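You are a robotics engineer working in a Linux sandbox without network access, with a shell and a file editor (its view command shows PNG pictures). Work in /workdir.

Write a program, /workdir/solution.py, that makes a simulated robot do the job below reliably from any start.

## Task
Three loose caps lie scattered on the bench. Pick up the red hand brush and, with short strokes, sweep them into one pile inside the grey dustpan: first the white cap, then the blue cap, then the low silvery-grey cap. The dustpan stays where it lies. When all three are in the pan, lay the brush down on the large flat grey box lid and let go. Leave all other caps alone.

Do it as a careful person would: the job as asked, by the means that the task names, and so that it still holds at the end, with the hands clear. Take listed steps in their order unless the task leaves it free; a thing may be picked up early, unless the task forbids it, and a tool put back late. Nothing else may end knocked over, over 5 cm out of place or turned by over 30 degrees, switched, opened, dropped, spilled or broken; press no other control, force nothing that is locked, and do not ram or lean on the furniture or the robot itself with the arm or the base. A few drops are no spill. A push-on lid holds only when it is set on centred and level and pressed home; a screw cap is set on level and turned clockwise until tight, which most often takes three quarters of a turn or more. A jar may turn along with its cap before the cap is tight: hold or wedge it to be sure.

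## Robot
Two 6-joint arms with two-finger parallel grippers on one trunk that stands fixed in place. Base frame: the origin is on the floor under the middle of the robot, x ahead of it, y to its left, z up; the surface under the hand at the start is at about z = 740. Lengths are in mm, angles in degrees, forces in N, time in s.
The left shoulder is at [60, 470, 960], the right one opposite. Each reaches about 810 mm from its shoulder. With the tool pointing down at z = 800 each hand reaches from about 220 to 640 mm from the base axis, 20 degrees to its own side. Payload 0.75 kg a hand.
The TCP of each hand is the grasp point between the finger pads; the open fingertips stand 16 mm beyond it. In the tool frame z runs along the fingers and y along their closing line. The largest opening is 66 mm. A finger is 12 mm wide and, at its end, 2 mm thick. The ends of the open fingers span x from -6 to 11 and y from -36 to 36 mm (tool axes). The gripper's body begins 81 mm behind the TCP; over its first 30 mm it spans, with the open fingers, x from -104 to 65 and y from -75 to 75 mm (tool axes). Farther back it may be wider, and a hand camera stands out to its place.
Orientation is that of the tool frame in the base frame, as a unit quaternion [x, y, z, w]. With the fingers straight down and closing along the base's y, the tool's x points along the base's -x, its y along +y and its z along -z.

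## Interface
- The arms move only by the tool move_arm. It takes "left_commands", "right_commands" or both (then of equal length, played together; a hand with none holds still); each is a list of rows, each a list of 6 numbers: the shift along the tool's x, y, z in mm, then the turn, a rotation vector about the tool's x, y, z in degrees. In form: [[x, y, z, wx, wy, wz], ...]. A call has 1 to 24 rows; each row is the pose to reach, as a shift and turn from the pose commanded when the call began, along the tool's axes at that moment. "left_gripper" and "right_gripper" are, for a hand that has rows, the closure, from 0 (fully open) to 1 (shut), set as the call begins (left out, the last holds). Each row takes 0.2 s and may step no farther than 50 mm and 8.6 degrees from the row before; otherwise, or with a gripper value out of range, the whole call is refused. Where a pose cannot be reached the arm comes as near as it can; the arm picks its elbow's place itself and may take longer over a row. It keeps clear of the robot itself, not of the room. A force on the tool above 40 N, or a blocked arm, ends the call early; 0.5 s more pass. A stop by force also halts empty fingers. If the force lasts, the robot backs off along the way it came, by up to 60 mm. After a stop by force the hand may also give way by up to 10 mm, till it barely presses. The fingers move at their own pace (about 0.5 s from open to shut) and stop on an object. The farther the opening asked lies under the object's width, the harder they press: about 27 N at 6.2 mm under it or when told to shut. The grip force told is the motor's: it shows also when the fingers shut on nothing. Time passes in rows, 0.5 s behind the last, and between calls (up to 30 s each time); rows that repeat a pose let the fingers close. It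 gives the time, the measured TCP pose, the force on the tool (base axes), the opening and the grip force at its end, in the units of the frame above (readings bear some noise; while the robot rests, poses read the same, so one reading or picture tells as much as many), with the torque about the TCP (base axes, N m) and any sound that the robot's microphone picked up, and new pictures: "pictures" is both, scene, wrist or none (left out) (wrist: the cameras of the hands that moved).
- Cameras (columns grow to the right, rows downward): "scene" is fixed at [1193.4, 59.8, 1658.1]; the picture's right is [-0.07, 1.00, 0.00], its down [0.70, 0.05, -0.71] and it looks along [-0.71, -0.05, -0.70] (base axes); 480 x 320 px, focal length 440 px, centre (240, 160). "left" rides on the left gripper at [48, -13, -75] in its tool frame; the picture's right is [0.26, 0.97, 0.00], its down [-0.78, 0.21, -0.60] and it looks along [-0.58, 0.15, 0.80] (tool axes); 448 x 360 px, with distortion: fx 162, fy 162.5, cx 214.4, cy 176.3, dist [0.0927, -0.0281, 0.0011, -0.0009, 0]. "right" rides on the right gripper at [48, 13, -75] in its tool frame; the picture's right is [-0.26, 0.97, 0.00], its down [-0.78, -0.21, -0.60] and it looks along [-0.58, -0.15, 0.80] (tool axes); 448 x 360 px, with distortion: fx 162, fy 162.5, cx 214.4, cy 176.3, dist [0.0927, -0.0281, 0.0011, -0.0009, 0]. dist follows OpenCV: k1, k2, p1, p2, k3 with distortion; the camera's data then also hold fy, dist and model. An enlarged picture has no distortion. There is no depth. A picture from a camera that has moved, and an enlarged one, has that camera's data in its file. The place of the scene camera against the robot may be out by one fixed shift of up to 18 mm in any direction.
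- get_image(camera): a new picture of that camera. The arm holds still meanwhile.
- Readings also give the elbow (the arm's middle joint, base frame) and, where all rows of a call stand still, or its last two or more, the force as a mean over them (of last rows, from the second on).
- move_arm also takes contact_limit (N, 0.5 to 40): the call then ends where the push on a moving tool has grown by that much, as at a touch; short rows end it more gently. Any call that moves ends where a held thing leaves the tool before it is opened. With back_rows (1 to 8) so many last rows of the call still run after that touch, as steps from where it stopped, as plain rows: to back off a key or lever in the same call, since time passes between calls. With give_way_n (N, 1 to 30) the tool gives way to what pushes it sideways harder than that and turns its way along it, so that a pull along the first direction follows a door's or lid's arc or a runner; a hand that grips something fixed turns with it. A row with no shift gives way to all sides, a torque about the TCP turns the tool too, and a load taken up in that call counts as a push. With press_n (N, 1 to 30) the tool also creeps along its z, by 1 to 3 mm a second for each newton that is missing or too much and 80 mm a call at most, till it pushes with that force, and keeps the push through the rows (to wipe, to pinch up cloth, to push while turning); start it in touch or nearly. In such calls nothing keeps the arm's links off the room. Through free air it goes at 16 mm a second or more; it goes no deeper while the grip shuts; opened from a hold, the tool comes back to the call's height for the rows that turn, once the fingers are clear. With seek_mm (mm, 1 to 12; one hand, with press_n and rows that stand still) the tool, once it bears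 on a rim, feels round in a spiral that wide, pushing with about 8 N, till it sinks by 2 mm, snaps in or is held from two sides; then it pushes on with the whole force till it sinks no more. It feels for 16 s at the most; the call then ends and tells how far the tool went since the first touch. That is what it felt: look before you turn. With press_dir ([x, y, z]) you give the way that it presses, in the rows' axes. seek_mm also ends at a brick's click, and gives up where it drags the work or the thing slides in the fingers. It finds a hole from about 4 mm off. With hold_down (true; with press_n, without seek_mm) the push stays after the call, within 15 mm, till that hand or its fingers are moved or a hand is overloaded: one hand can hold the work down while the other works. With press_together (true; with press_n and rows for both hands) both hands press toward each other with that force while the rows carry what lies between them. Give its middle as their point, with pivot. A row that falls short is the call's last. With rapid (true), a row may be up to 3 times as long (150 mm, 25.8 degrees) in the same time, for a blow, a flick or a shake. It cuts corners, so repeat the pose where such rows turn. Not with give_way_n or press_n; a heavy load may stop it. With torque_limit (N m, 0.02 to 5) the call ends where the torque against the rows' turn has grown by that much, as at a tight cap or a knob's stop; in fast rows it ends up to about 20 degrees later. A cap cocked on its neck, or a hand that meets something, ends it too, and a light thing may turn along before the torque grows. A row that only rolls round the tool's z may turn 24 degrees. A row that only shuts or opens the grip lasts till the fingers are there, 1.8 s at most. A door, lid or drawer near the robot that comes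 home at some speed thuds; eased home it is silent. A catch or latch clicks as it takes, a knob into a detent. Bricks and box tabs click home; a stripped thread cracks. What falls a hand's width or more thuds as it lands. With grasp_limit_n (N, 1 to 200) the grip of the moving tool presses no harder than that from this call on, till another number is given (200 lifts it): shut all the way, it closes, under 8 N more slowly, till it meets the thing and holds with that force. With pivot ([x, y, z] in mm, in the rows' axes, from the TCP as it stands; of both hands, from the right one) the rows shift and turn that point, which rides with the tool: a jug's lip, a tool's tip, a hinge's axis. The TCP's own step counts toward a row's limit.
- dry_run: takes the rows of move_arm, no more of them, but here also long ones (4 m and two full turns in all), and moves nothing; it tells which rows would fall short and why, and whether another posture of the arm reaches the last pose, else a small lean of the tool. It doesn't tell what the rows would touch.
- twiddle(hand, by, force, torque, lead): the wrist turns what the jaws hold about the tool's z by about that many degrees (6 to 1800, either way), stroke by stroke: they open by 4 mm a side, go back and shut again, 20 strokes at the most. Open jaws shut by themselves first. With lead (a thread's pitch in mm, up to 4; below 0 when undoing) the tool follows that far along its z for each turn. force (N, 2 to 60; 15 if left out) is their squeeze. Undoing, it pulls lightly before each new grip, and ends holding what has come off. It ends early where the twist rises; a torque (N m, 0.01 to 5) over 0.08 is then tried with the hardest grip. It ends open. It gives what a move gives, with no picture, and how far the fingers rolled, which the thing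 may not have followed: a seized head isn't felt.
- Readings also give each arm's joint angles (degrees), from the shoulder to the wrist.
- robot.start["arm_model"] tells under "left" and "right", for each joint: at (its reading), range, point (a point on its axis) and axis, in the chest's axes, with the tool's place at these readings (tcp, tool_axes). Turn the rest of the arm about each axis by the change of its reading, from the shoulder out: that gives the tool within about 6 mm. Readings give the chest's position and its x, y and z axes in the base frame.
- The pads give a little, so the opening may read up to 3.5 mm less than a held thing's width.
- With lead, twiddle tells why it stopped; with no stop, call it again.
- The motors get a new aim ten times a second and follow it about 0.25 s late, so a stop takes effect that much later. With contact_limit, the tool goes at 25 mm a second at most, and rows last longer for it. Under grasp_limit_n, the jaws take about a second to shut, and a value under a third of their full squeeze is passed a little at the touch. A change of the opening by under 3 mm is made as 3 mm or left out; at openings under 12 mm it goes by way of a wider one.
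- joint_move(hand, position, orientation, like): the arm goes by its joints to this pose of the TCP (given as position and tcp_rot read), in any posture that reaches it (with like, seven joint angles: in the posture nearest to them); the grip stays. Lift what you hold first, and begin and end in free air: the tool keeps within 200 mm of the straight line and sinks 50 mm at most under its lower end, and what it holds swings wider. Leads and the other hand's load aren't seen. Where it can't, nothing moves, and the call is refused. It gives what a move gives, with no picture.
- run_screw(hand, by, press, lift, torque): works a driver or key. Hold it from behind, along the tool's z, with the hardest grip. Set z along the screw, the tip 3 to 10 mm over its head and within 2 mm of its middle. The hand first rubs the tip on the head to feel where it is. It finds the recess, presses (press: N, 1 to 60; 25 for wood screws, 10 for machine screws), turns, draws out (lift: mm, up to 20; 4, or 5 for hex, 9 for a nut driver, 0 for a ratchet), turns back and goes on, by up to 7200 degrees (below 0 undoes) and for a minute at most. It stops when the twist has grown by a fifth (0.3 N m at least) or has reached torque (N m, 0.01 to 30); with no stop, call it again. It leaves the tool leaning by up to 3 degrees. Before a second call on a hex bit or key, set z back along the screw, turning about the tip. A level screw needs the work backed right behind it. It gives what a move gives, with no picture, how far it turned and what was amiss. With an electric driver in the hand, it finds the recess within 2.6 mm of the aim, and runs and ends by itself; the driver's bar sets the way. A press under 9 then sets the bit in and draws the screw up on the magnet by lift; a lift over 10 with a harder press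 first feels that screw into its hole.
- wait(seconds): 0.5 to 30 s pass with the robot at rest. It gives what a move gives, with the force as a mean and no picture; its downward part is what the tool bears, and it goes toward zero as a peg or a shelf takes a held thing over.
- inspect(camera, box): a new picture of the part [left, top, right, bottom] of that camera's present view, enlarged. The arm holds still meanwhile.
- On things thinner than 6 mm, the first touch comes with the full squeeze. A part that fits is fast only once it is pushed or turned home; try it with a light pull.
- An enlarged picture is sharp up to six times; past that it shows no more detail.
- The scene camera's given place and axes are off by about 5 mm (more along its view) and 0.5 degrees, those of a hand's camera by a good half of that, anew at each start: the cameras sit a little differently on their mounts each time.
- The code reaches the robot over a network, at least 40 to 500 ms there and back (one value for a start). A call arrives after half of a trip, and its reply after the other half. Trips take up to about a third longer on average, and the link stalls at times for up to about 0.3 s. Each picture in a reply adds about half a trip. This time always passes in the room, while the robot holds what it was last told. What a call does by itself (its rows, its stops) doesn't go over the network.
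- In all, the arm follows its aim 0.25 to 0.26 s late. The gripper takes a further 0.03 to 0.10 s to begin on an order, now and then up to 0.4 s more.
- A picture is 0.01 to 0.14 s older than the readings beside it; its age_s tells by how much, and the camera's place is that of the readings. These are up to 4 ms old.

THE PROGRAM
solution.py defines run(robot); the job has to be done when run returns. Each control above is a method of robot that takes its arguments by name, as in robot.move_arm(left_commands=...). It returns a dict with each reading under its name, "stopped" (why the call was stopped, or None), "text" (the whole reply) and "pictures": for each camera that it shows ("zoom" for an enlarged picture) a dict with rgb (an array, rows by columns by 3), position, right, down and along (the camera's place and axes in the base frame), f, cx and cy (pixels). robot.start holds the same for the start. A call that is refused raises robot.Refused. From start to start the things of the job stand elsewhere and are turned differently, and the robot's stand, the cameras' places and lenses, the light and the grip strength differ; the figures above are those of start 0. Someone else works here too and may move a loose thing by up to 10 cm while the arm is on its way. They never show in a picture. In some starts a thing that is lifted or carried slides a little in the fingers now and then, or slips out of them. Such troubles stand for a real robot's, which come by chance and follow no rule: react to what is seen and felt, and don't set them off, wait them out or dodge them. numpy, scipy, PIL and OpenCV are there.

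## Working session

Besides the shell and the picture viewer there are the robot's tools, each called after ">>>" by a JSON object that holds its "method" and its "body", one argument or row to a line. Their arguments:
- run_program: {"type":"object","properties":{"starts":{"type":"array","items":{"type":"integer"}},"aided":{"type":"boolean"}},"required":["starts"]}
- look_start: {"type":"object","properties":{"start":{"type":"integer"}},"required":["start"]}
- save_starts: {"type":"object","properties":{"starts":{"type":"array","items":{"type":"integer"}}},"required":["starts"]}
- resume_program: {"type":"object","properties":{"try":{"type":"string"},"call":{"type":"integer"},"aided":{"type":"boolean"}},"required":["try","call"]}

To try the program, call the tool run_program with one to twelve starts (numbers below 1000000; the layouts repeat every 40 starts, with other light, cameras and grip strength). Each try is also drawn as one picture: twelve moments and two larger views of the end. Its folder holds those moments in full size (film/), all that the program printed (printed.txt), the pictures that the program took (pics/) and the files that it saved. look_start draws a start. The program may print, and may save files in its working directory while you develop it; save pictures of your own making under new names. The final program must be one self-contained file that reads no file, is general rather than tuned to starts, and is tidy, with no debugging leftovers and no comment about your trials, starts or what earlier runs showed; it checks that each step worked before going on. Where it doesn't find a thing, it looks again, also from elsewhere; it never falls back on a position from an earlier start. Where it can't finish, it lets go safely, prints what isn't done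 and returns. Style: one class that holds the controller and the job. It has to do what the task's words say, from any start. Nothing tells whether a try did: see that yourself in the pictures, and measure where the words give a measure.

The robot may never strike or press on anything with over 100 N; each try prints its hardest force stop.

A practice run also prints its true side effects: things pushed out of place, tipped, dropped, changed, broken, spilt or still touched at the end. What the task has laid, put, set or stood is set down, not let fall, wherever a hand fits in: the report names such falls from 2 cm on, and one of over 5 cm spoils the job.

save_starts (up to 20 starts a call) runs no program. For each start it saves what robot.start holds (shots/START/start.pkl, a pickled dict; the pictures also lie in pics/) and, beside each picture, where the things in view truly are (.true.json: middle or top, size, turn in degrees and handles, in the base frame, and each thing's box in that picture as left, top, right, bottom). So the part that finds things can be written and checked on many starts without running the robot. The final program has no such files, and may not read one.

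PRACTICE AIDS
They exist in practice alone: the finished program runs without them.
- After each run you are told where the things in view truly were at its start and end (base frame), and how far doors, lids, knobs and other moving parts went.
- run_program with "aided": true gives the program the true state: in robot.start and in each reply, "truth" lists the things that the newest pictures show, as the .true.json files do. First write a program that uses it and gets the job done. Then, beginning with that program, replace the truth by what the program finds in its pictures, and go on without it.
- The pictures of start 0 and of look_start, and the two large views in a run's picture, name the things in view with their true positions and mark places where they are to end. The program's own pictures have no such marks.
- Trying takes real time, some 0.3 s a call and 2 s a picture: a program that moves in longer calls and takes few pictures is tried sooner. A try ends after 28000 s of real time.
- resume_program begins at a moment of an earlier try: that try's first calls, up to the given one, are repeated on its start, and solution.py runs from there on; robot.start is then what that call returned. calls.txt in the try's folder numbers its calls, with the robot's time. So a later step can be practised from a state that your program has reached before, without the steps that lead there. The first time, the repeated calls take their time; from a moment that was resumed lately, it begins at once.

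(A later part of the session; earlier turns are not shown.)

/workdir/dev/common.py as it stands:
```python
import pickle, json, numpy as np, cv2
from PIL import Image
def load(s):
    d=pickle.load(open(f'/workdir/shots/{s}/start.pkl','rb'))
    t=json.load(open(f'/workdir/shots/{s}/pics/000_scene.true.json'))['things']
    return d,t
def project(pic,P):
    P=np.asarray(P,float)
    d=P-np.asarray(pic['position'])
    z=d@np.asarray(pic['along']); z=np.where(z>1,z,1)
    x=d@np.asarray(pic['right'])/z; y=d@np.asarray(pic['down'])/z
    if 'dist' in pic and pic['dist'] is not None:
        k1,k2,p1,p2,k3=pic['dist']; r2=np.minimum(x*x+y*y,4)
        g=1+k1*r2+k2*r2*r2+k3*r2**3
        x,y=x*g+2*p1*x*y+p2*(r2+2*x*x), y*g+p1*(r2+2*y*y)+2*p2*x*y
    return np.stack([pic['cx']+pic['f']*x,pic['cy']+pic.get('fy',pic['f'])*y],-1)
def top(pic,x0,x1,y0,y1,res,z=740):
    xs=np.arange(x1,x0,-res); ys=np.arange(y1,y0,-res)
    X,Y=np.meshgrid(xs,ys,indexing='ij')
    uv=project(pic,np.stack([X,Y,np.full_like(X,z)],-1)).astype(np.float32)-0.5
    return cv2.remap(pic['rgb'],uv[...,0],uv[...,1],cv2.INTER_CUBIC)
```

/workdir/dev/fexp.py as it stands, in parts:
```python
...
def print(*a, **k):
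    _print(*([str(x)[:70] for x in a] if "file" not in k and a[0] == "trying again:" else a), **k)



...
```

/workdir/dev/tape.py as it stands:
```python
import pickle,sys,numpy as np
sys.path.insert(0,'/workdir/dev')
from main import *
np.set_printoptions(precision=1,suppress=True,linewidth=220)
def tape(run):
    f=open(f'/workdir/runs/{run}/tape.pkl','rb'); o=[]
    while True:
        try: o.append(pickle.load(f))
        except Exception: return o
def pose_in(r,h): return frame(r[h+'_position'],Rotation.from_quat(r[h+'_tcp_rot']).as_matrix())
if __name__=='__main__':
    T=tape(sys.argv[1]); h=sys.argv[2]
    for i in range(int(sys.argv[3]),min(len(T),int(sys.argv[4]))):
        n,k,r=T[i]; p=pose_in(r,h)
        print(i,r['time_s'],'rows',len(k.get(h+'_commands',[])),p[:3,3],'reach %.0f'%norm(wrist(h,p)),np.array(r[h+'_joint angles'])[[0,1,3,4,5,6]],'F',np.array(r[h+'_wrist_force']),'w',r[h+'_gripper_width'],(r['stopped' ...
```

```bash
cd /workdir/dev; cat > t_x.py <<'E'
from tape import *
from common import load
d,t=load(32); print([x for x in t if x['name']=='hand brush']); d0,t0=load(0); print([x for x in t0 if x['name']=='hand brush'])
T=tape('030_start20'); print([x for x in T[37][2]['truth'] if x['name']=='hand brush'])
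a=T[37][2]['pictures']['left']['rgb']; b=d['pictures']['right']['rgb']; c=T[19][2]['pictures']['left']['rgb']; e=d['pictures']['scene']['rgb']
e=cv2.resize(e[60:240,0:224],(448,360),interpolation=cv2.INTER_CUBIC)
im=np.vstack([np.hstack([a,b]),np.hstack([c,e])]); cv2.imwrite('../pics/z.png',cv2.resize(im[...,::-1],None,fx=1.4,fy=1.4,interpolation=cv2.INTER_CUBIC))
E
python3 t_x.py
```

```text
[{'name': 'hand brush', 'centre': [350.0, -178.0, 770.0], 'size': [284.0, 36.0, 78.0], 'yaw': -116.0, 'tilt': 177, 'foot_top_z': [723.0, 818.0], 'handles': [[388.0, -101.0, 751.0]], 'box': [180, 179, 250, 212]}]
[{'name': 'hand brush', 'centre': [349.0, -351.0, 779.0], 'size': [284.0, 36.0, 78.0], 'yaw': -46.0, 'tilt': 0, 'foot_top_z': [740.0, 818.0], 'handles': [[290.0, -290.0, 803.0]], 'box': [70, 130, 161, 185]}]
[{'name': 'hand brush', 'centre': [599.0, 361.0, 770.0], 'size': [284.0, 36.0, 78.0], 'yaw': -65.0, 'tilt': 177, 'foot_top_z': [723.0, 818.0], 'handles': [[562.0, 439.0, 751.0]]}]
```

View /workdir/pics/z.png

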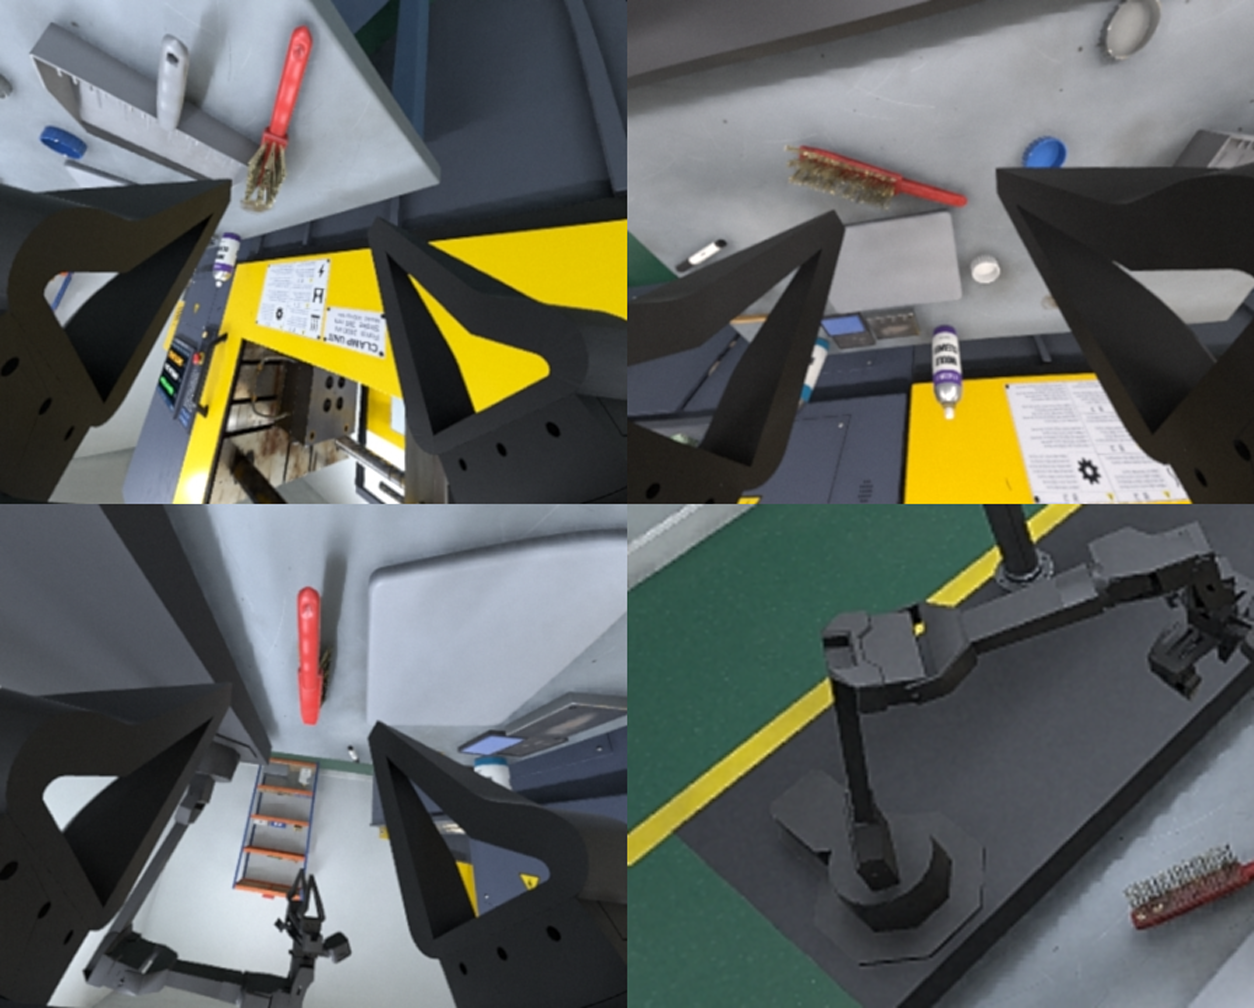

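```bash
cd /workdir && cat build.sh && cat src/a_head.py src/b_move.py
```

```text
#!/bin/bash
cd /workdir/src; cat a_head.py b_move.py c_see.py d_look.py e_plan.py f_job.py > ../dev/main.py
if [ -n "$1" ]; then cat ../dev/main.py "../dev/$1.py" > ../solution.py; else cp ../dev/main.py ../solution.py; fi
python3 -m py_compile ../solution.py; wc -l ../dev/main.py
"""Sweep three caps into a dustpan with a hand brush, then lay the brush on the box lid.

The hand cameras keep a map of the bench in a Kalman filter, which also learns by how much the
joints differ from their readings. The left hand sweeps: after every stroke it looks at the cap
and plans the rest of the way anew. The right hand fetches the brush and lays it on the lid.

Lengths are in mm, angles in radians, poses are 4 x 4 matrices in the base frame. The brush's
frame has its origin on the bristle tips under its middle and x toward its head. The pan's frame
has its origin in the middle of the lip's edge and x into the pan.
"""
from itertools import permutations, product
from types import SimpleNamespace as Record

import cv2
import numpy as np
from scipy.spatial.transform import Rotation

DEG = np.pi / 180

# The arms.
SIDE = {"left": 1.0, "right": -1.0}
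UPPER_ARM, UPPER_BEND, FOREARM, HAND = np.hypot(59.55, 300), np.arctan2(59.55, 300), 300.0, 199.7
REACH, EASY_REACH, LEAST_RADIUS = 596.0, 520.0, 215.0  # of the wrist, from the shoulder
JOINT_LOW = np.array([-170, -100, 8, -100, 12, -162]) * DEG
JOINT_HIGH = np.array([170, 66, 170, 100, 122, 162]) * DEG
FRICTION = np.array([0.17, 0.58, 0.5, 0.2, 0.22, 0.24]) * DEG  # dead band of each joint
FRICTION_BY_LOAD = np.array([0, 0.075, 0, 0.05, 0.1, 0]) * DEG  # its growth for each N m
SAG = np.array([0, 0.165, 0.09, 0.6, 0.4, 0]) * DEG  # give that the readings show, for each N m
FLEX = np.array([0, -0.03, 0.05, 0.1, 0.7, 0]) * DEG  # give that they don't show
MOST_LOAD = 10.9  # N m; a shoulder that bears more can't rise
PLATFORM_X, PLATFORM_TOP = 175.0, 833.0  # front and top of the robot's own platform

# The things.
BENCH, BENCH_DEPTH = 740.0, 715.0
CAPS = {"white": 26.0, "blue": 26.0, "grey": 17.0}  # heights, in the order of sweeping
CAP_RADIUS = 29.0
PAN_DEPTH, PAN_HALF, PAN_LIP, PAN_LENGTH = 219.0, 122.5, 46.0, 343.0
LID_HALF, LID_HEIGHT = np.array([159.0, 119.0]), 18.0
HANDLE_HEIGHT, HANDLE_RADIUS, TUFT_TIP = 63.0, 11.0, 136.0
BRUSH_WEIGHT, BRUSH_MIDDLE = 2.8, (30, 0, 50)  # N, and where it acts
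RESTS = {0: 0.0, 90: 18.0, -90: 18.0, 180: 74.0}  # the brush's roll in degrees: its origin's height

# The work.
TRANSIT = 848.0  # the lowest point of a travelling hand or brush stays above this
GRIP_ALONG, GRIP_HEIGHT, GRIP_TILT = -44.0, 57.0, 40 * DEG  # the handle's end then rests under the camera
SINK = 4 * DEG  # the brush's tip is commanded this much too low; it floats on the bench
RUN_UP, LONGEST = 20.0, 120.0  # of a stroke
LIP_GAP, FLICK_FROM, FLICK_TO = 15.0, -50.0, 16.0  # measured from where the cap meets the lip
OVER_LIP = -22.0  # a cap whose middle is deeper than this has mounted the lip
# Ways to hold the brush to a cap: side of the cap, place along the brush, pitch, roll.
HOLDS = np.array([(side, along, pitch * DEG, roll * DEG) for side in (1, -1) for roll in (0, 14, -14, 28, -28)
                  for along, pitch in ((25, 3), (60, 3), (92, 3), (116, 3), (116, 14), (120, 25))])
CELL, LEVELS = 2.5, np.array([0, 18, 26, 34, 42, 50, 58, 66])  # of the map of free room
CORNER, CELLS = np.array([-200.0, -1000.0]), (600, 840)

# The filter's state: six numbers for each entry.
SLOT = {name: slice(6 * i, 6 * i + 6) for i, name in enumerate(
    ["left", "right", "left camera", "right camera", "wobble", "bench", "pan", "lid", "brush", *CAPS])}
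JOINT_SPREAD = np.array([1.0, 0.45, 0.45, 2.3, 1.4, 2.0]) * DEG
MOUNT_SPREAD = np.array([2.2, 2.2, 3.5, 0.25 * DEG, 0.25 * DEG, 0.25 * DEG])
WOBBLE_SPREAD = np.array([0.15, 0.08, 0.08, 0.25, 0.2, 0.1]) * DEG


def rot_x(a):
    c, s = np.cos(a), np.sin(a)
    return np.array([[1, 0, 0], [0, c, -s], [0, s, c]])


def rot_y(a):
    c, s = np.cos(a), np.sin(a)
    return np.array([[c, 0, s], [0, 1, 0], [-s, 0, c]])


def rot_z(a):
    c, s = np.cos(a), np.sin(a)
    return np.array([[c, -s, 0], [s, c, 0], [0, 0, 1]])


def frame(position, axes=np.eye(3)):
    pose = np.eye(4)
    pose[:3, :3], pose[:3, 3] = axes, position
    return pose


def place(state):
    """The pose for x, y, z, yaw, pitch, roll."""
    return frame(state[:3], rot_z(state[3]) @ rot_y(state[4]) @ rot_x(state[5]))


def tool(position, heading, tilt, roll=0.0):
    """A tool pose with the fingers pointing down, and forward along the heading by tilt."""
    return frame(position, rot_z(heading) @ rot_x(roll) @ rot_y(np.pi - tilt))


def shifted(pose, by):
    return frame(pose[:3, 3] + by, pose[:3, :3])


def raised(pose, by):
    return shifted(pose, [0, 0, by])


def apply(pose, points):
    return np.asarray(points, float) @ pose[:3, :3].T + pose[:3, 3]


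def local(pose, points):
    return (np.asarray(points, float) - pose[:3, 3]) @ pose[:3, :3]


def way(angle):
    return np.array([np.cos(angle), np.sin(angle), 0.0])


def wrap(angle):
    return (angle + np.pi) % (2 * np.pi) - np.pi


def norm(vectors):
    return np.linalg.norm(vectors, axis=-1)


def turn_between(a, b):
    return Rotation.from_matrix(a[:3, :3].T @ b[:3, :3]).as_rotvec()


def grid(low, high, step, z):
    x, y = np.meshgrid(np.arange(low[0], high[0], step), np.arange(low[1], high[1], step), indexing="ij")
    return np.stack([x, y, np.full_like(x, z)], -1).astype(float)


def shoulder(hand):
    return np.array([60, 470 * SIDE[hand], 960])


def wrist(hand, pose):
    """The place of the wrist as seen from the shoulder."""
    return pose[:3, 3] - HAND * pose[:3, 2] - shoulder(hand)


def links(hand, q):
    """The axes of turret, forearm, wrist and tool, and the places of elbow and wrist."""
    mirror = -SIDE[hand]
    turret = rot_z(mirror * q[0])
    fore = turret @ rot_y(q[1] + q[2])
    rolled = fore @ rot_z(mirror * q[3])
    elbow = turret @ rot_y(q[1] + UPPER_BEND)[:, 2] * UPPER_ARM
    return turret, fore, rolled, rolled @ rot_y(q[4]) @ rot_z(mirror * q[5]), elbow, elbow + FOREARM * fore[:, 2]


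def forward(hand, q):
    *_, axes, _, centre = links(hand, q)
    return frame(shoulder(hand) + centre + HAND * axes[:, 2], axes)


def inverse(hand, pose):
    """The joint angles for a pose; beyond reach, those of the stretched arm."""
    mirror, w = -SIDE[hand], wrist(hand, pose)
    azimuth = np.arctan2(w[1], w[0])
    cosine = np.clip((w @ w - UPPER_ARM ** 2 - FOREARM ** 2) / (2 * UPPER_ARM * FOREARM), -1, 1)
    bend = np.arccos(cosine)
    lean = np.arctan2(norm(w[:2]), w[2]) - np.arctan2(FOREARM * np.sin(bend), UPPER_ARM + FOREARM * cosine)
    rest = (rot_z(azimuth) @ rot_y(lean + bend)).T @ pose[:3, :3]
    return np.array([mirror * azimuth, lean - UPPER_BEND, bend + UPPER_BEND,
                     mirror * np.arctan2(rest[1, 2], rest[0, 2]), np.arccos(np.clip(rest[2, 2], -1, 1)),
                     mirror * np.arctan2(rest[2, 1], -rest[2, 0])])


def gravity(hand, q):
    """The torque of the arm's weight about each joint, in N m."""
    turret, fore, rolled, axes, elbow, centre = links(hand, q)
    masses = np.array([0.8, 0.8, 0.9])
    places = np.array([0.6 * elbow, elbow + 150 * fore[:, 2], centre + axes @ [-15, 0, 85]])
    joints = [(turret[:, 2], 0, 0), (turret[:, 1], 0, 0), (turret[:, 1], elbow, 1),
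              (-SIDE[hand] * fore[:, 2], elbow, 2), (rolled[:, 1], centre, 2), (-SIDE[hand] * axes[:, 2], centre, 2)]
    levers = [(axis, masses[first:] @ (places[first:] - pivot)) for axis, pivot, first in joints]
    return 9.81e-3 * np.array([axis[1] * lever[0] - axis[0] * lever[1] for axis, lever in levers])


def shoulder_load(hand, pose, grip):
    """The torque with which the shoulder bears the arm and the brush, in N m."""
    w = wrist(hand, pose)
    lever = (apply(pose, local(grip, BRUSH_MIDDLE)) - shoulder(hand))[:2] @ w[:2] / norm(w[:2])
    return gravity(hand, inverse(hand, pose))[1] + BRUSH_WEIGHT * lever / 1000


def platform_gap(point):
    """How far a point 55 mm behind the fingers is from where the robot's platform stops the hand."""
    return point[0] - PLATFORM_X - np.sqrt(np.maximum(0, 68 ** 2 - np.maximum(0, point[2] - PLATFORM_TOP) ** 2))


def reachable(hand, pose):
    w, q = wrist(hand, pose), inverse(hand, pose)
    return bool(norm(w) <= REACH and norm(w[:2]) >= LEAST_RADIUS and (q > JOINT_LOW).all() and (q < JOINT_HIGH).all()
                and platform_gap(pose[:3, 3] - 55 * pose[:3, 2]) > 0)


def with_wrist(hand, pose, reach, z):
    """The pose, shifted so that the wrist is this far from the shoulder and this high above it."""
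    w = wrist(hand, pose)
    return shifted(pose, [*(w[:2] * (np.sqrt(reach ** 2 - z ** 2) / norm(w[:2]) - 1)), z - w[2]])


def lifted(hand, pose, by):
    """The pose, raised; by a stretched arm on an arc about the shoulder, the elbow opening a little."""
    w = wrist(hand, pose)
    if norm(w) < EASY_REACH:
        return raised(pose, by)
    return with_wrist(hand, pose, min(norm(w) + by / 30, REACH + 5), w[2] + by)


def draw_in(hand, start, goal):
    """Poses by which a stretched arm first raises its shoulder and only then bends its elbow.

    If it did both at once, the joints' friction would read as a force great enough to stop it.
    """
    last, path = inverse(hand, goal), [start]
    while inverse(hand, path[-1])[1] > last[1] - 0.5 * DEG and len(path) < 13:
        path.append(lifted(hand, start, 32 * len(path)))
    corner = inverse(hand, path[-1])
    count = int(np.ceil(norm(path[-1][:3, 3] - goal[:3, 3]) / 38))
    return path[1:] + [forward(hand, q) for q in np.linspace(corner, last, count + 1)[1:]]


def straight(start, end, mm=25.0, degrees=5.0):
    """Poses along the straight line, without its start, in steps of at most mm and degrees."""
    shift, turn = end[:3, 3] - start[:3, 3], turn_between(start, end)
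    count = int(np.ceil(max(1, norm(shift) / mm, norm(turn) / DEG / degrees)))
    return [frame(start[:3, 3] + t * shift, start[:3, :3] @ Rotation.from_rotvec(t * turn).as_matrix())
            for t in np.arange(1, count + 1) / count]


def swing(hand, start, end):
    """Poses along an arc round the shoulder, on which the hand never turns through its stop."""
    def split(pose):
        w = wrist(hand, pose)
        azimuth, heading = np.arctan2(w[1], w[0]), np.arctan2(-pose[0, 1], pose[1, 1])
        return np.array([norm(w[:2]), azimuth, w[2], wrap(heading - azimuth)]), rot_z(-heading) @ pose[:3, :3]

    def at(t):
        radius, azimuth, z, heading = a + t * (b - a)
        axes = rot_z(azimuth + heading) @ lean_a @ Rotation.from_rotvec(t * turn).as_matrix()
        return frame(shoulder(hand) + radius * way(azimuth) + [0, 0, z] + HAND * axes[:, 2], axes)

    (a, lean_a), (b, lean_b) = split(start), split(end)
    turn = turn_between(lean_a, lean_b)
    coarse = [at(t) for t in np.linspace(0, 1, 7)]
    pace = max(max(norm(q[:3, 3] - p[:3, 3]) / 42, norm(turn_between(p, q)) / DEG / 7.3)
               for p, q in zip(coarse, coarse[1:]))
    count = max(1, int(np.ceil(6 * pace)))
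    return [at(t) for t in np.arange(1, count + 1) / count]


def handle_grip(roll=0.0):
    """The tool's pose in the brush's frame when it holds the handle, rolled about it."""
    axis = frame([0, 0, HANDLE_HEIGHT], rot_x(roll))
    return axis @ tool([GRIP_ALONG, 0, GRIP_HEIGHT - HANDLE_HEIGHT], 0, GRIP_TILT)


def body_points(grip, opening):
    """Upright discs (x, y, lowest z, radius), in the brush's frame, that cover the brush and the hand."""
    brush = [(x, 0, z, r) for x in (-8, 20, 48, 75, 100, 124) for z, r in ((0, 16), (50, 19))]
    brush += [(x, 0, 52, 12) for x in (-45, -75, -105, -132)]
    hand = [(0, opening / 2 + 8, 16, 8), (58, 25, -72, 14), (30, 72, -81, 10)]
    return np.array(brush + [(*apply(grip, (x, side * y, z)), r) for x, y, z, r in hand for side in (1, -1)])


def brush_at_cap(direction, hold, height):
    """The brush's pose as it pushes a cap of this height that lies on the bench at x = y = 0."""
    side, along, pitch, roll = hold
    heading = direction - side * np.pi / 2
    behind = CAP_RADIUS + 12 + height * np.tan(max(0, -roll))
    tip = (TUFT_TIP - along) * way(heading) - behind * way(direction) + [0, 0, BENCH + 12 * abs(np.sin(roll))]
    return frame(tip, rot_z(heading) @ rot_x(side * roll) @ rot_y(pitch)) @ frame([-TUFT_TIP, 0, 0])


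def cell_offsets(vectors):
    return np.rint(vectors[..., :2] / CELL).astype(int) @ [CELLS[1], 1]


def cells_at(points):
    return cell_offsets(np.clip(points[..., :2] - CORNER, 0, CELL * (np.array(CELLS) - 1)))


def level_at(z):
    """The index of the map of free room that holds for a point at this height, with a margin."""
    return np.maximum(np.searchsorted(LEVELS, z - BENCH - 5, "right") - 1, 0)


def crowding(room):
    """The price of passing something this close."""
    return np.where(room < 2, np.inf, 2.5 * (np.maximum(0, 26 - room) / 18) ** 2)


def free_mask(hand, holding, shape, middle):
    """The part of a hand camera's picture that its own fingers and the brush don't hide."""
    if holding:
        corners = [(-240, -5), (5, -5), (-42, 95), (-42, 122), (-240, 130)]
    else:
        corners = [(-240, -5), (240, -5), (240, 212), (55, 143), (40, 160), (55, 260), (-85, 260), (-45, 140),
                   (-45, 113), (-240, 113)]
    polygon = np.array([(middle + SIDE[hand] * column, row) for column, row in corners], np.int32)
    mask = cv2.fillPoly(np.zeros(shape, np.uint8), [polygon], 1)
    mask[:2], mask[:, :2], mask[:, -2:] = 0, 0, 0
    return mask


def project(lens, camera, points):
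    """The pixels of points; far outside the picture for those behind or beside the camera."""
    seen = local(camera, points)
    x, y = np.moveaxis(seen[..., :2] / np.maximum(seen[..., 2:], 1e-3), -1, 0)
    k1, k2, p1, p2, k3 = lens.dist
    r2 = np.minimum(x * x + y * y, 3.2)
    gain = 1 + r2 * (k1 + r2 * (k2 + r2 * k3))
    x, y = np.clip(x, -3, 3), np.clip(y, -3, 3)
    bent = [x * gain + 2 * p1 * x * y + p2 * (r2 + 2 * x * x), y * gain + p1 * (r2 + 2 * y * y) + 2 * p2 * x * y]
    return np.stack(bent, -1) * lens.focal + lens.centre


def sample(image, pixels):
    """The picture's values at an array of pixels, rows by columns by 2."""
    return cv2.remap(image, pixels.astype(np.float32), None, cv2.INTER_LINEAR, borderMode=cv2.BORDER_REPLICATE)


def grazed(vertices, direction, eye):
    """The two vertices on the outline of a convex prism, each with its outward direction."""
    side = np.cross(direction, vertices.mean(0) - eye)
    side /= norm(side)
    bearing = ((vertices - eye) @ side) / ((vertices - eye) @ np.cross(side, direction))
    return (vertices[bearing.argmax()], side), (vertices[bearing.argmin()], -side)


def brush_edges(eye):
    angles = np.arange(0, 360, 20) * DEG
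    round_ = HANDLE_RADIUS * np.column_stack([0 * angles, np.cos(angles), np.sin(angles)]) + [0, 0, HANDLE_HEIGHT]
    block = np.array(list(product([0], [-17.5, 17.5], [52, 64])))
    axis, edges = np.array([1.0, 0, 0]), []
    for section, first, last, count in ((round_, -125, -40, 10), (block, -15, 100, 12)):
        edges += [(p + first * axis, p + last * axis, out, count) for p, out in grazed(section, axis, eye)]
    butt = np.array([(-142, 0, HANDLE_HEIGHT), *(round_ - 132 * axis)])
    for end, sign in ((butt, -1), (block * [1, 0.7, 1] + 141 * axis, 1)):
        across = np.cross(axis, end.mean(0) - eye)
        across /= norm(across)
        p, out = max(grazed(end, across, eye), key=lambda found: sign * found[1][0])
        p = p - across * ((p - end.mean(0)) @ across)
        edges.append((p - 3 * across, p + 3 * across, out, 4))
    return edges


def pan_edges(eye):
    edges = [((0, -116, 0.5), (0, 116, 0.5), (1, 0, 0), 24), ((PAN_LIP, -108, 5), (PAN_LIP, 108, 5), (-1, 0, 0), 22)]
    if eye[0] < 170:
        edges.append(((216, -100, 3), (216, 100, 3), (1, 0, 0), 10))
    if eye[0] > 270:
        edges.append(((219, -112, 0), (219, 112, 0), (-1, 0, 0), 10))
    for side in (1, -1):
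        edges.append(((4, 121 * side, 2), (30, 121 * side, 4), (0, -side, 0), 6))
        if eye[1] * side < 60:
            edges.append(((70, 120 * side, 3), (190, 120 * side, 3), (0, side, 0), 6))
        if eye[1] * side > 180:
            edges.append(((70, 122 * side, 0), (210, 122 * side, 0), (0, -side, 0), 6))
    return edges


def lid_edges(_eye):
    edges = []
    for axis, side in product((0, 1), (1, -1)):
        out, along = side * np.eye(3)[axis], np.eye(3)[1 - axis] * (LID_HALF[1 - axis] - 20)
        middle = out * (LID_HALF[axis] - 1) + [0, 0, LID_HEIGHT - 1]
        edges.append((middle - along, middle + along, out, 14))
    return edges


def bench_edges(_eye):
    return [((15, 0, 0), (650, 0, 0), (0, 1, 0), 36), ((0, -15, 0), (0, -1000, 0), (-1, 0, 0), 44)]


# For an eye at a place in the thing's frame: its edges as start, end, way to the darker (for the
# brush: less red) side and number of samples. The bench's origin is its near left corner.
EDGES = {"brush": brush_edges, "pan": pan_edges, "lid": lid_edges, "bench": bench_edges}


def edge_samples(name, eye):
    """Points on a thing's edges, with the edge's direction and the way to its darker side at each."""
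    edges = EDGES[name](eye)
    counts = [edge[3] for edge in edges]
    along = np.array([np.subtract(end, start) for start, end, _, _ in edges], float)
    return (np.concatenate([np.linspace(start, end, count) for start, end, _, count in edges]),
            np.repeat(along / norm(along)[:, None], counts, 0), np.repeat([edge[2] for edge in edges], counts, 0))


def ring_response(image, free, step):
    """How well the edges of a plan view agree with a cap's circle round each place, up to 1."""
    image = cv2.GaussianBlur(image, (0, 0), 0.6)
    gx, gy = np.gradient(image, axis=0), np.gradient(image, axis=1)
    xx, yy, xy = (gx * gx).mean(-1), (gy * gy).mean(-1), (gx * gy).mean(-1)
    weight = free / (xx + yy + 0.012 ** 2)
    offsets = grid((-36, -36), (37, 37), step, 0)
    ring = np.exp(-0.5 * ((norm(offsets) - CAP_RADIUS + 0.5) / 2) ** 2)
    ring, twice = ring / ring.sum(), 2 * np.arctan2(offsets[..., 1], offsets[..., 0])
    return sum(cv2.filter2D((part * weight).astype(np.float32), -1, ring * wave, borderType=cv2.BORDER_CONSTANT)
               for part, wave in ((xx - yy, np.cos(twice)), (2 * xy, np.sin(twice))))


def peaks(score, least, apart, most):
    """The indices of the best local maxima above least."""
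    found = np.argwhere((score >= cv2.dilate(score, np.ones((2 * apart + 1,) * 2))) & (score > least))
    return sorted(map(tuple, found), key=lambda index: -score[index])[:most]


class Sweeper:
    """The controller and the job. InterruptedError ends a step that went wrong, RuntimeError the job."""

    def __init__(self, robot):
        self.robot, self.reply = robot, robot.start
        self.state = np.zeros(6 * len(SLOT))
        self.cov = np.zeros((len(self.state),) * 2)
        self.found, self.lens = set(), {}
        self.sent, self.bias = {}, {}  # the pose last commanded, and what each joint has fallen short of it
        for hand in SIDE:
            self.reset(hand, 0, JOINT_SPREAD)
            self.reset(hand + " camera", 0, MOUNT_SPREAD)
            self.rebase(hand)
        self.reset("wobble", 0, WOBBLE_SPREAD)
        self.holder, self.grip = None, None  # the hand with the brush, and its pose in the brush's frame
        self.tip_row, self.slide = 0.0, 0.0  # where the picture showed the brush's tip, and how far it slid since
        self.pan_age, self.route = 0, None
        self.swept, self.laid = [], False

    # ---------------------------------------------------------------- moving

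    def reading(self, hand):
        return frame(self.reply[hand + "_position"], Rotation.from_quat(self.reply[hand + "_tcp_rot"]).as_matrix())

    def opening(self, hand):
        return self.reply[hand + "_gripper_width"]

    def pose(self, hand):
        """Where the tool truly is."""
        q = inverse(hand, self.reading(hand))
        return forward(hand, q + self.state[SLOT[hand]] + FLEX * gravity(hand, q))

    def rebase(self, hand):
        """At the start and after a stop, the command is the pose that holds the arm where it is."""
        q = inverse(hand, self.reading(hand))
        self.sent[hand], self.bias[hand] = forward(hand, q - 0.75 * SAG * gravity(hand, q)), np.zeros(6)

    def play(self, paths, pictures=False, **options):
        """Command these poses, one to a row."""
        count = max(map(len, paths.values()))
        paths = {hand: path + path[-1:] * (count - len(path)) for hand, path in paths.items()}
        for first in range(0, count, 24):
            call = dict(options)
            for hand, path in paths.items():
                start, part = self.sent[hand], path[first:first + 24]
                call[hand + "_commands"] = [[*local(start, pose[:3, 3]).tolist(),
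                                             *(turn_between(start, pose) / DEG).tolist()] for pose in part]
            if pictures and first + 24 >= count:
                call["pictures"] = "wrist"
            self.reply = self.robot.move_arm(**call)
            stopped = self.reply["stopped"]
            for hand, path in paths.items():
                self.sent[hand] = path[first:first + 24][-1]
                if stopped:
                    self.rebase(hand)
            if self.holder and self.opening(self.holder) < 8:
                self.note_fall()
                raise InterruptedError("the brush left the hand")
            if stopped:
                raise InterruptedError(stopped)

    def move(self, paths, touching=False, **options):
        """Take the tools through these true poses, leading each joint by its sag and friction."""
        mm, degrees = (149, 25) if options.get("rapid") else (49, 8.5)
        rows, ends = {}, {}
        for hand, path in paths.items():
            q, bias = inverse(hand, self.reading(hand)), self.bias[hand]
            load = gravity(hand, q)
            band = FRICTION + FRICTION_BY_LOAD * abs(load)
            pull = np.clip((inverse(hand, self.sent[hand]) + SAG * load + bias - q) / band, -1, 1)
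            rows[hand] = [self.sent[hand]]
            for pose in path:
                aim = np.clip(inverse(hand, pose), JOINT_LOW - 2 * DEG, JOINT_HIGH + 2 * DEG)
                load = gravity(hand, aim)
                aim -= self.state[SLOT[hand]] + FLEX * load
                pull = np.clip(pull + (aim - q) / (0.08 * DEG), -1, 1)
                if len(rows[hand]) == 1:
                    tensed = forward(hand, q - SAG * gravity(hand, q) - bias + 0.9 * pull * band)
                    rows[hand] += straight(rows[hand][-1], tensed, mm, degrees)
                led = aim - SAG * load - bias + pull * (FRICTION + FRICTION_BY_LOAD * abs(load))
                rows[hand] += straight(rows[hand][-1], forward(hand, led), mm, degrees)
                q = aim
            ends[hand] = q, abs(pull) > 0.99
        self.play({hand: poses[1:] for hand, poses in rows.items()}, **options)
        for hand, (aim, sliding) in ends.items():
            miss = inverse(hand, self.reading(hand)) - aim
            if not touching and abs(miss).max() < 2.5 * DEG:
                self.bias[hand] = np.clip(self.bias[hand] + 0.5 * sliding * np.clip(miss, -0.01, 0.01), -0.02, 0.02)

    def set_grip(self, hand, opening):
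        self.play({hand: [self.sent[hand]] * 3}, **{hand + "_gripper": float(1 - opening / 66)})

    def aloft(self, hand, pose):
        """The pose, raised so far that hand and brush pass over everything on the bench."""
        points = np.array([(0, 36, 16), (0, -36, 16), (65, 0, -70), (30, 75, -81), (30, -75, -81)], float)
        if self.holder == hand:
            points = np.vstack([points, local(self.grip, body_points(self.grip, 0)[:, :3])])
        return lifted(hand, pose, max(0, TRANSIT - apply(pose, points)[:, 2].min()))

    def descent(self, hand, pose):
        """Poses from high over a pose down to it, the last steps short."""
        top = self.aloft(hand, pose)[2, 3] - pose[2, 3]
        return [lifted(hand, pose, z) for z in (130, 100, 70, 44, 24, 10) if z < top] + [pose]

    def flight(self, hand, target):
        """Poses that lead straight up, and then over to high above the target."""
        start, end = self.pose(hand), self.aloft(hand, target)
        top = self.aloft(hand, start)
        rise, near, far = top[2, 3] - start[2, 3], wrist(hand, end), wrist(hand, top)
        if norm(wrist(hand, start)) > EASY_REACH and norm(near) < norm(far) + 3:
            top = with_wrist(hand, top, max(norm(near) - 3, EASY_REACH), max(near[2], far[2]))
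            lift = draw_in(hand, start, top)
        elif rise > 15:
            lift = [lifted(hand, start, by) for by in np.linspace(0, rise, int(rise / 36) + 2)[1:]] + [top]
        else:
            lift = []
        return lift + [self.aloft(hand, pose) for pose in swing(hand, top, end)]

    def fly(self, hand, target, **options):
        """Fly to high above the target, once the other hand is out of the way."""
        self.rest("left" if hand == "right" else "right")
        self.move({hand: self.flight(hand, target)}, **options)

    def rest(self, hand):
        target = tool([330, 540 * SIDE[hand], 1100], 20 * DEG * SIDE[hand], 0)
        if norm(self.pose(hand)[:3, 3] - target[:3, 3]) > 60:
            self.move({hand: self.flight(hand, target)})
```

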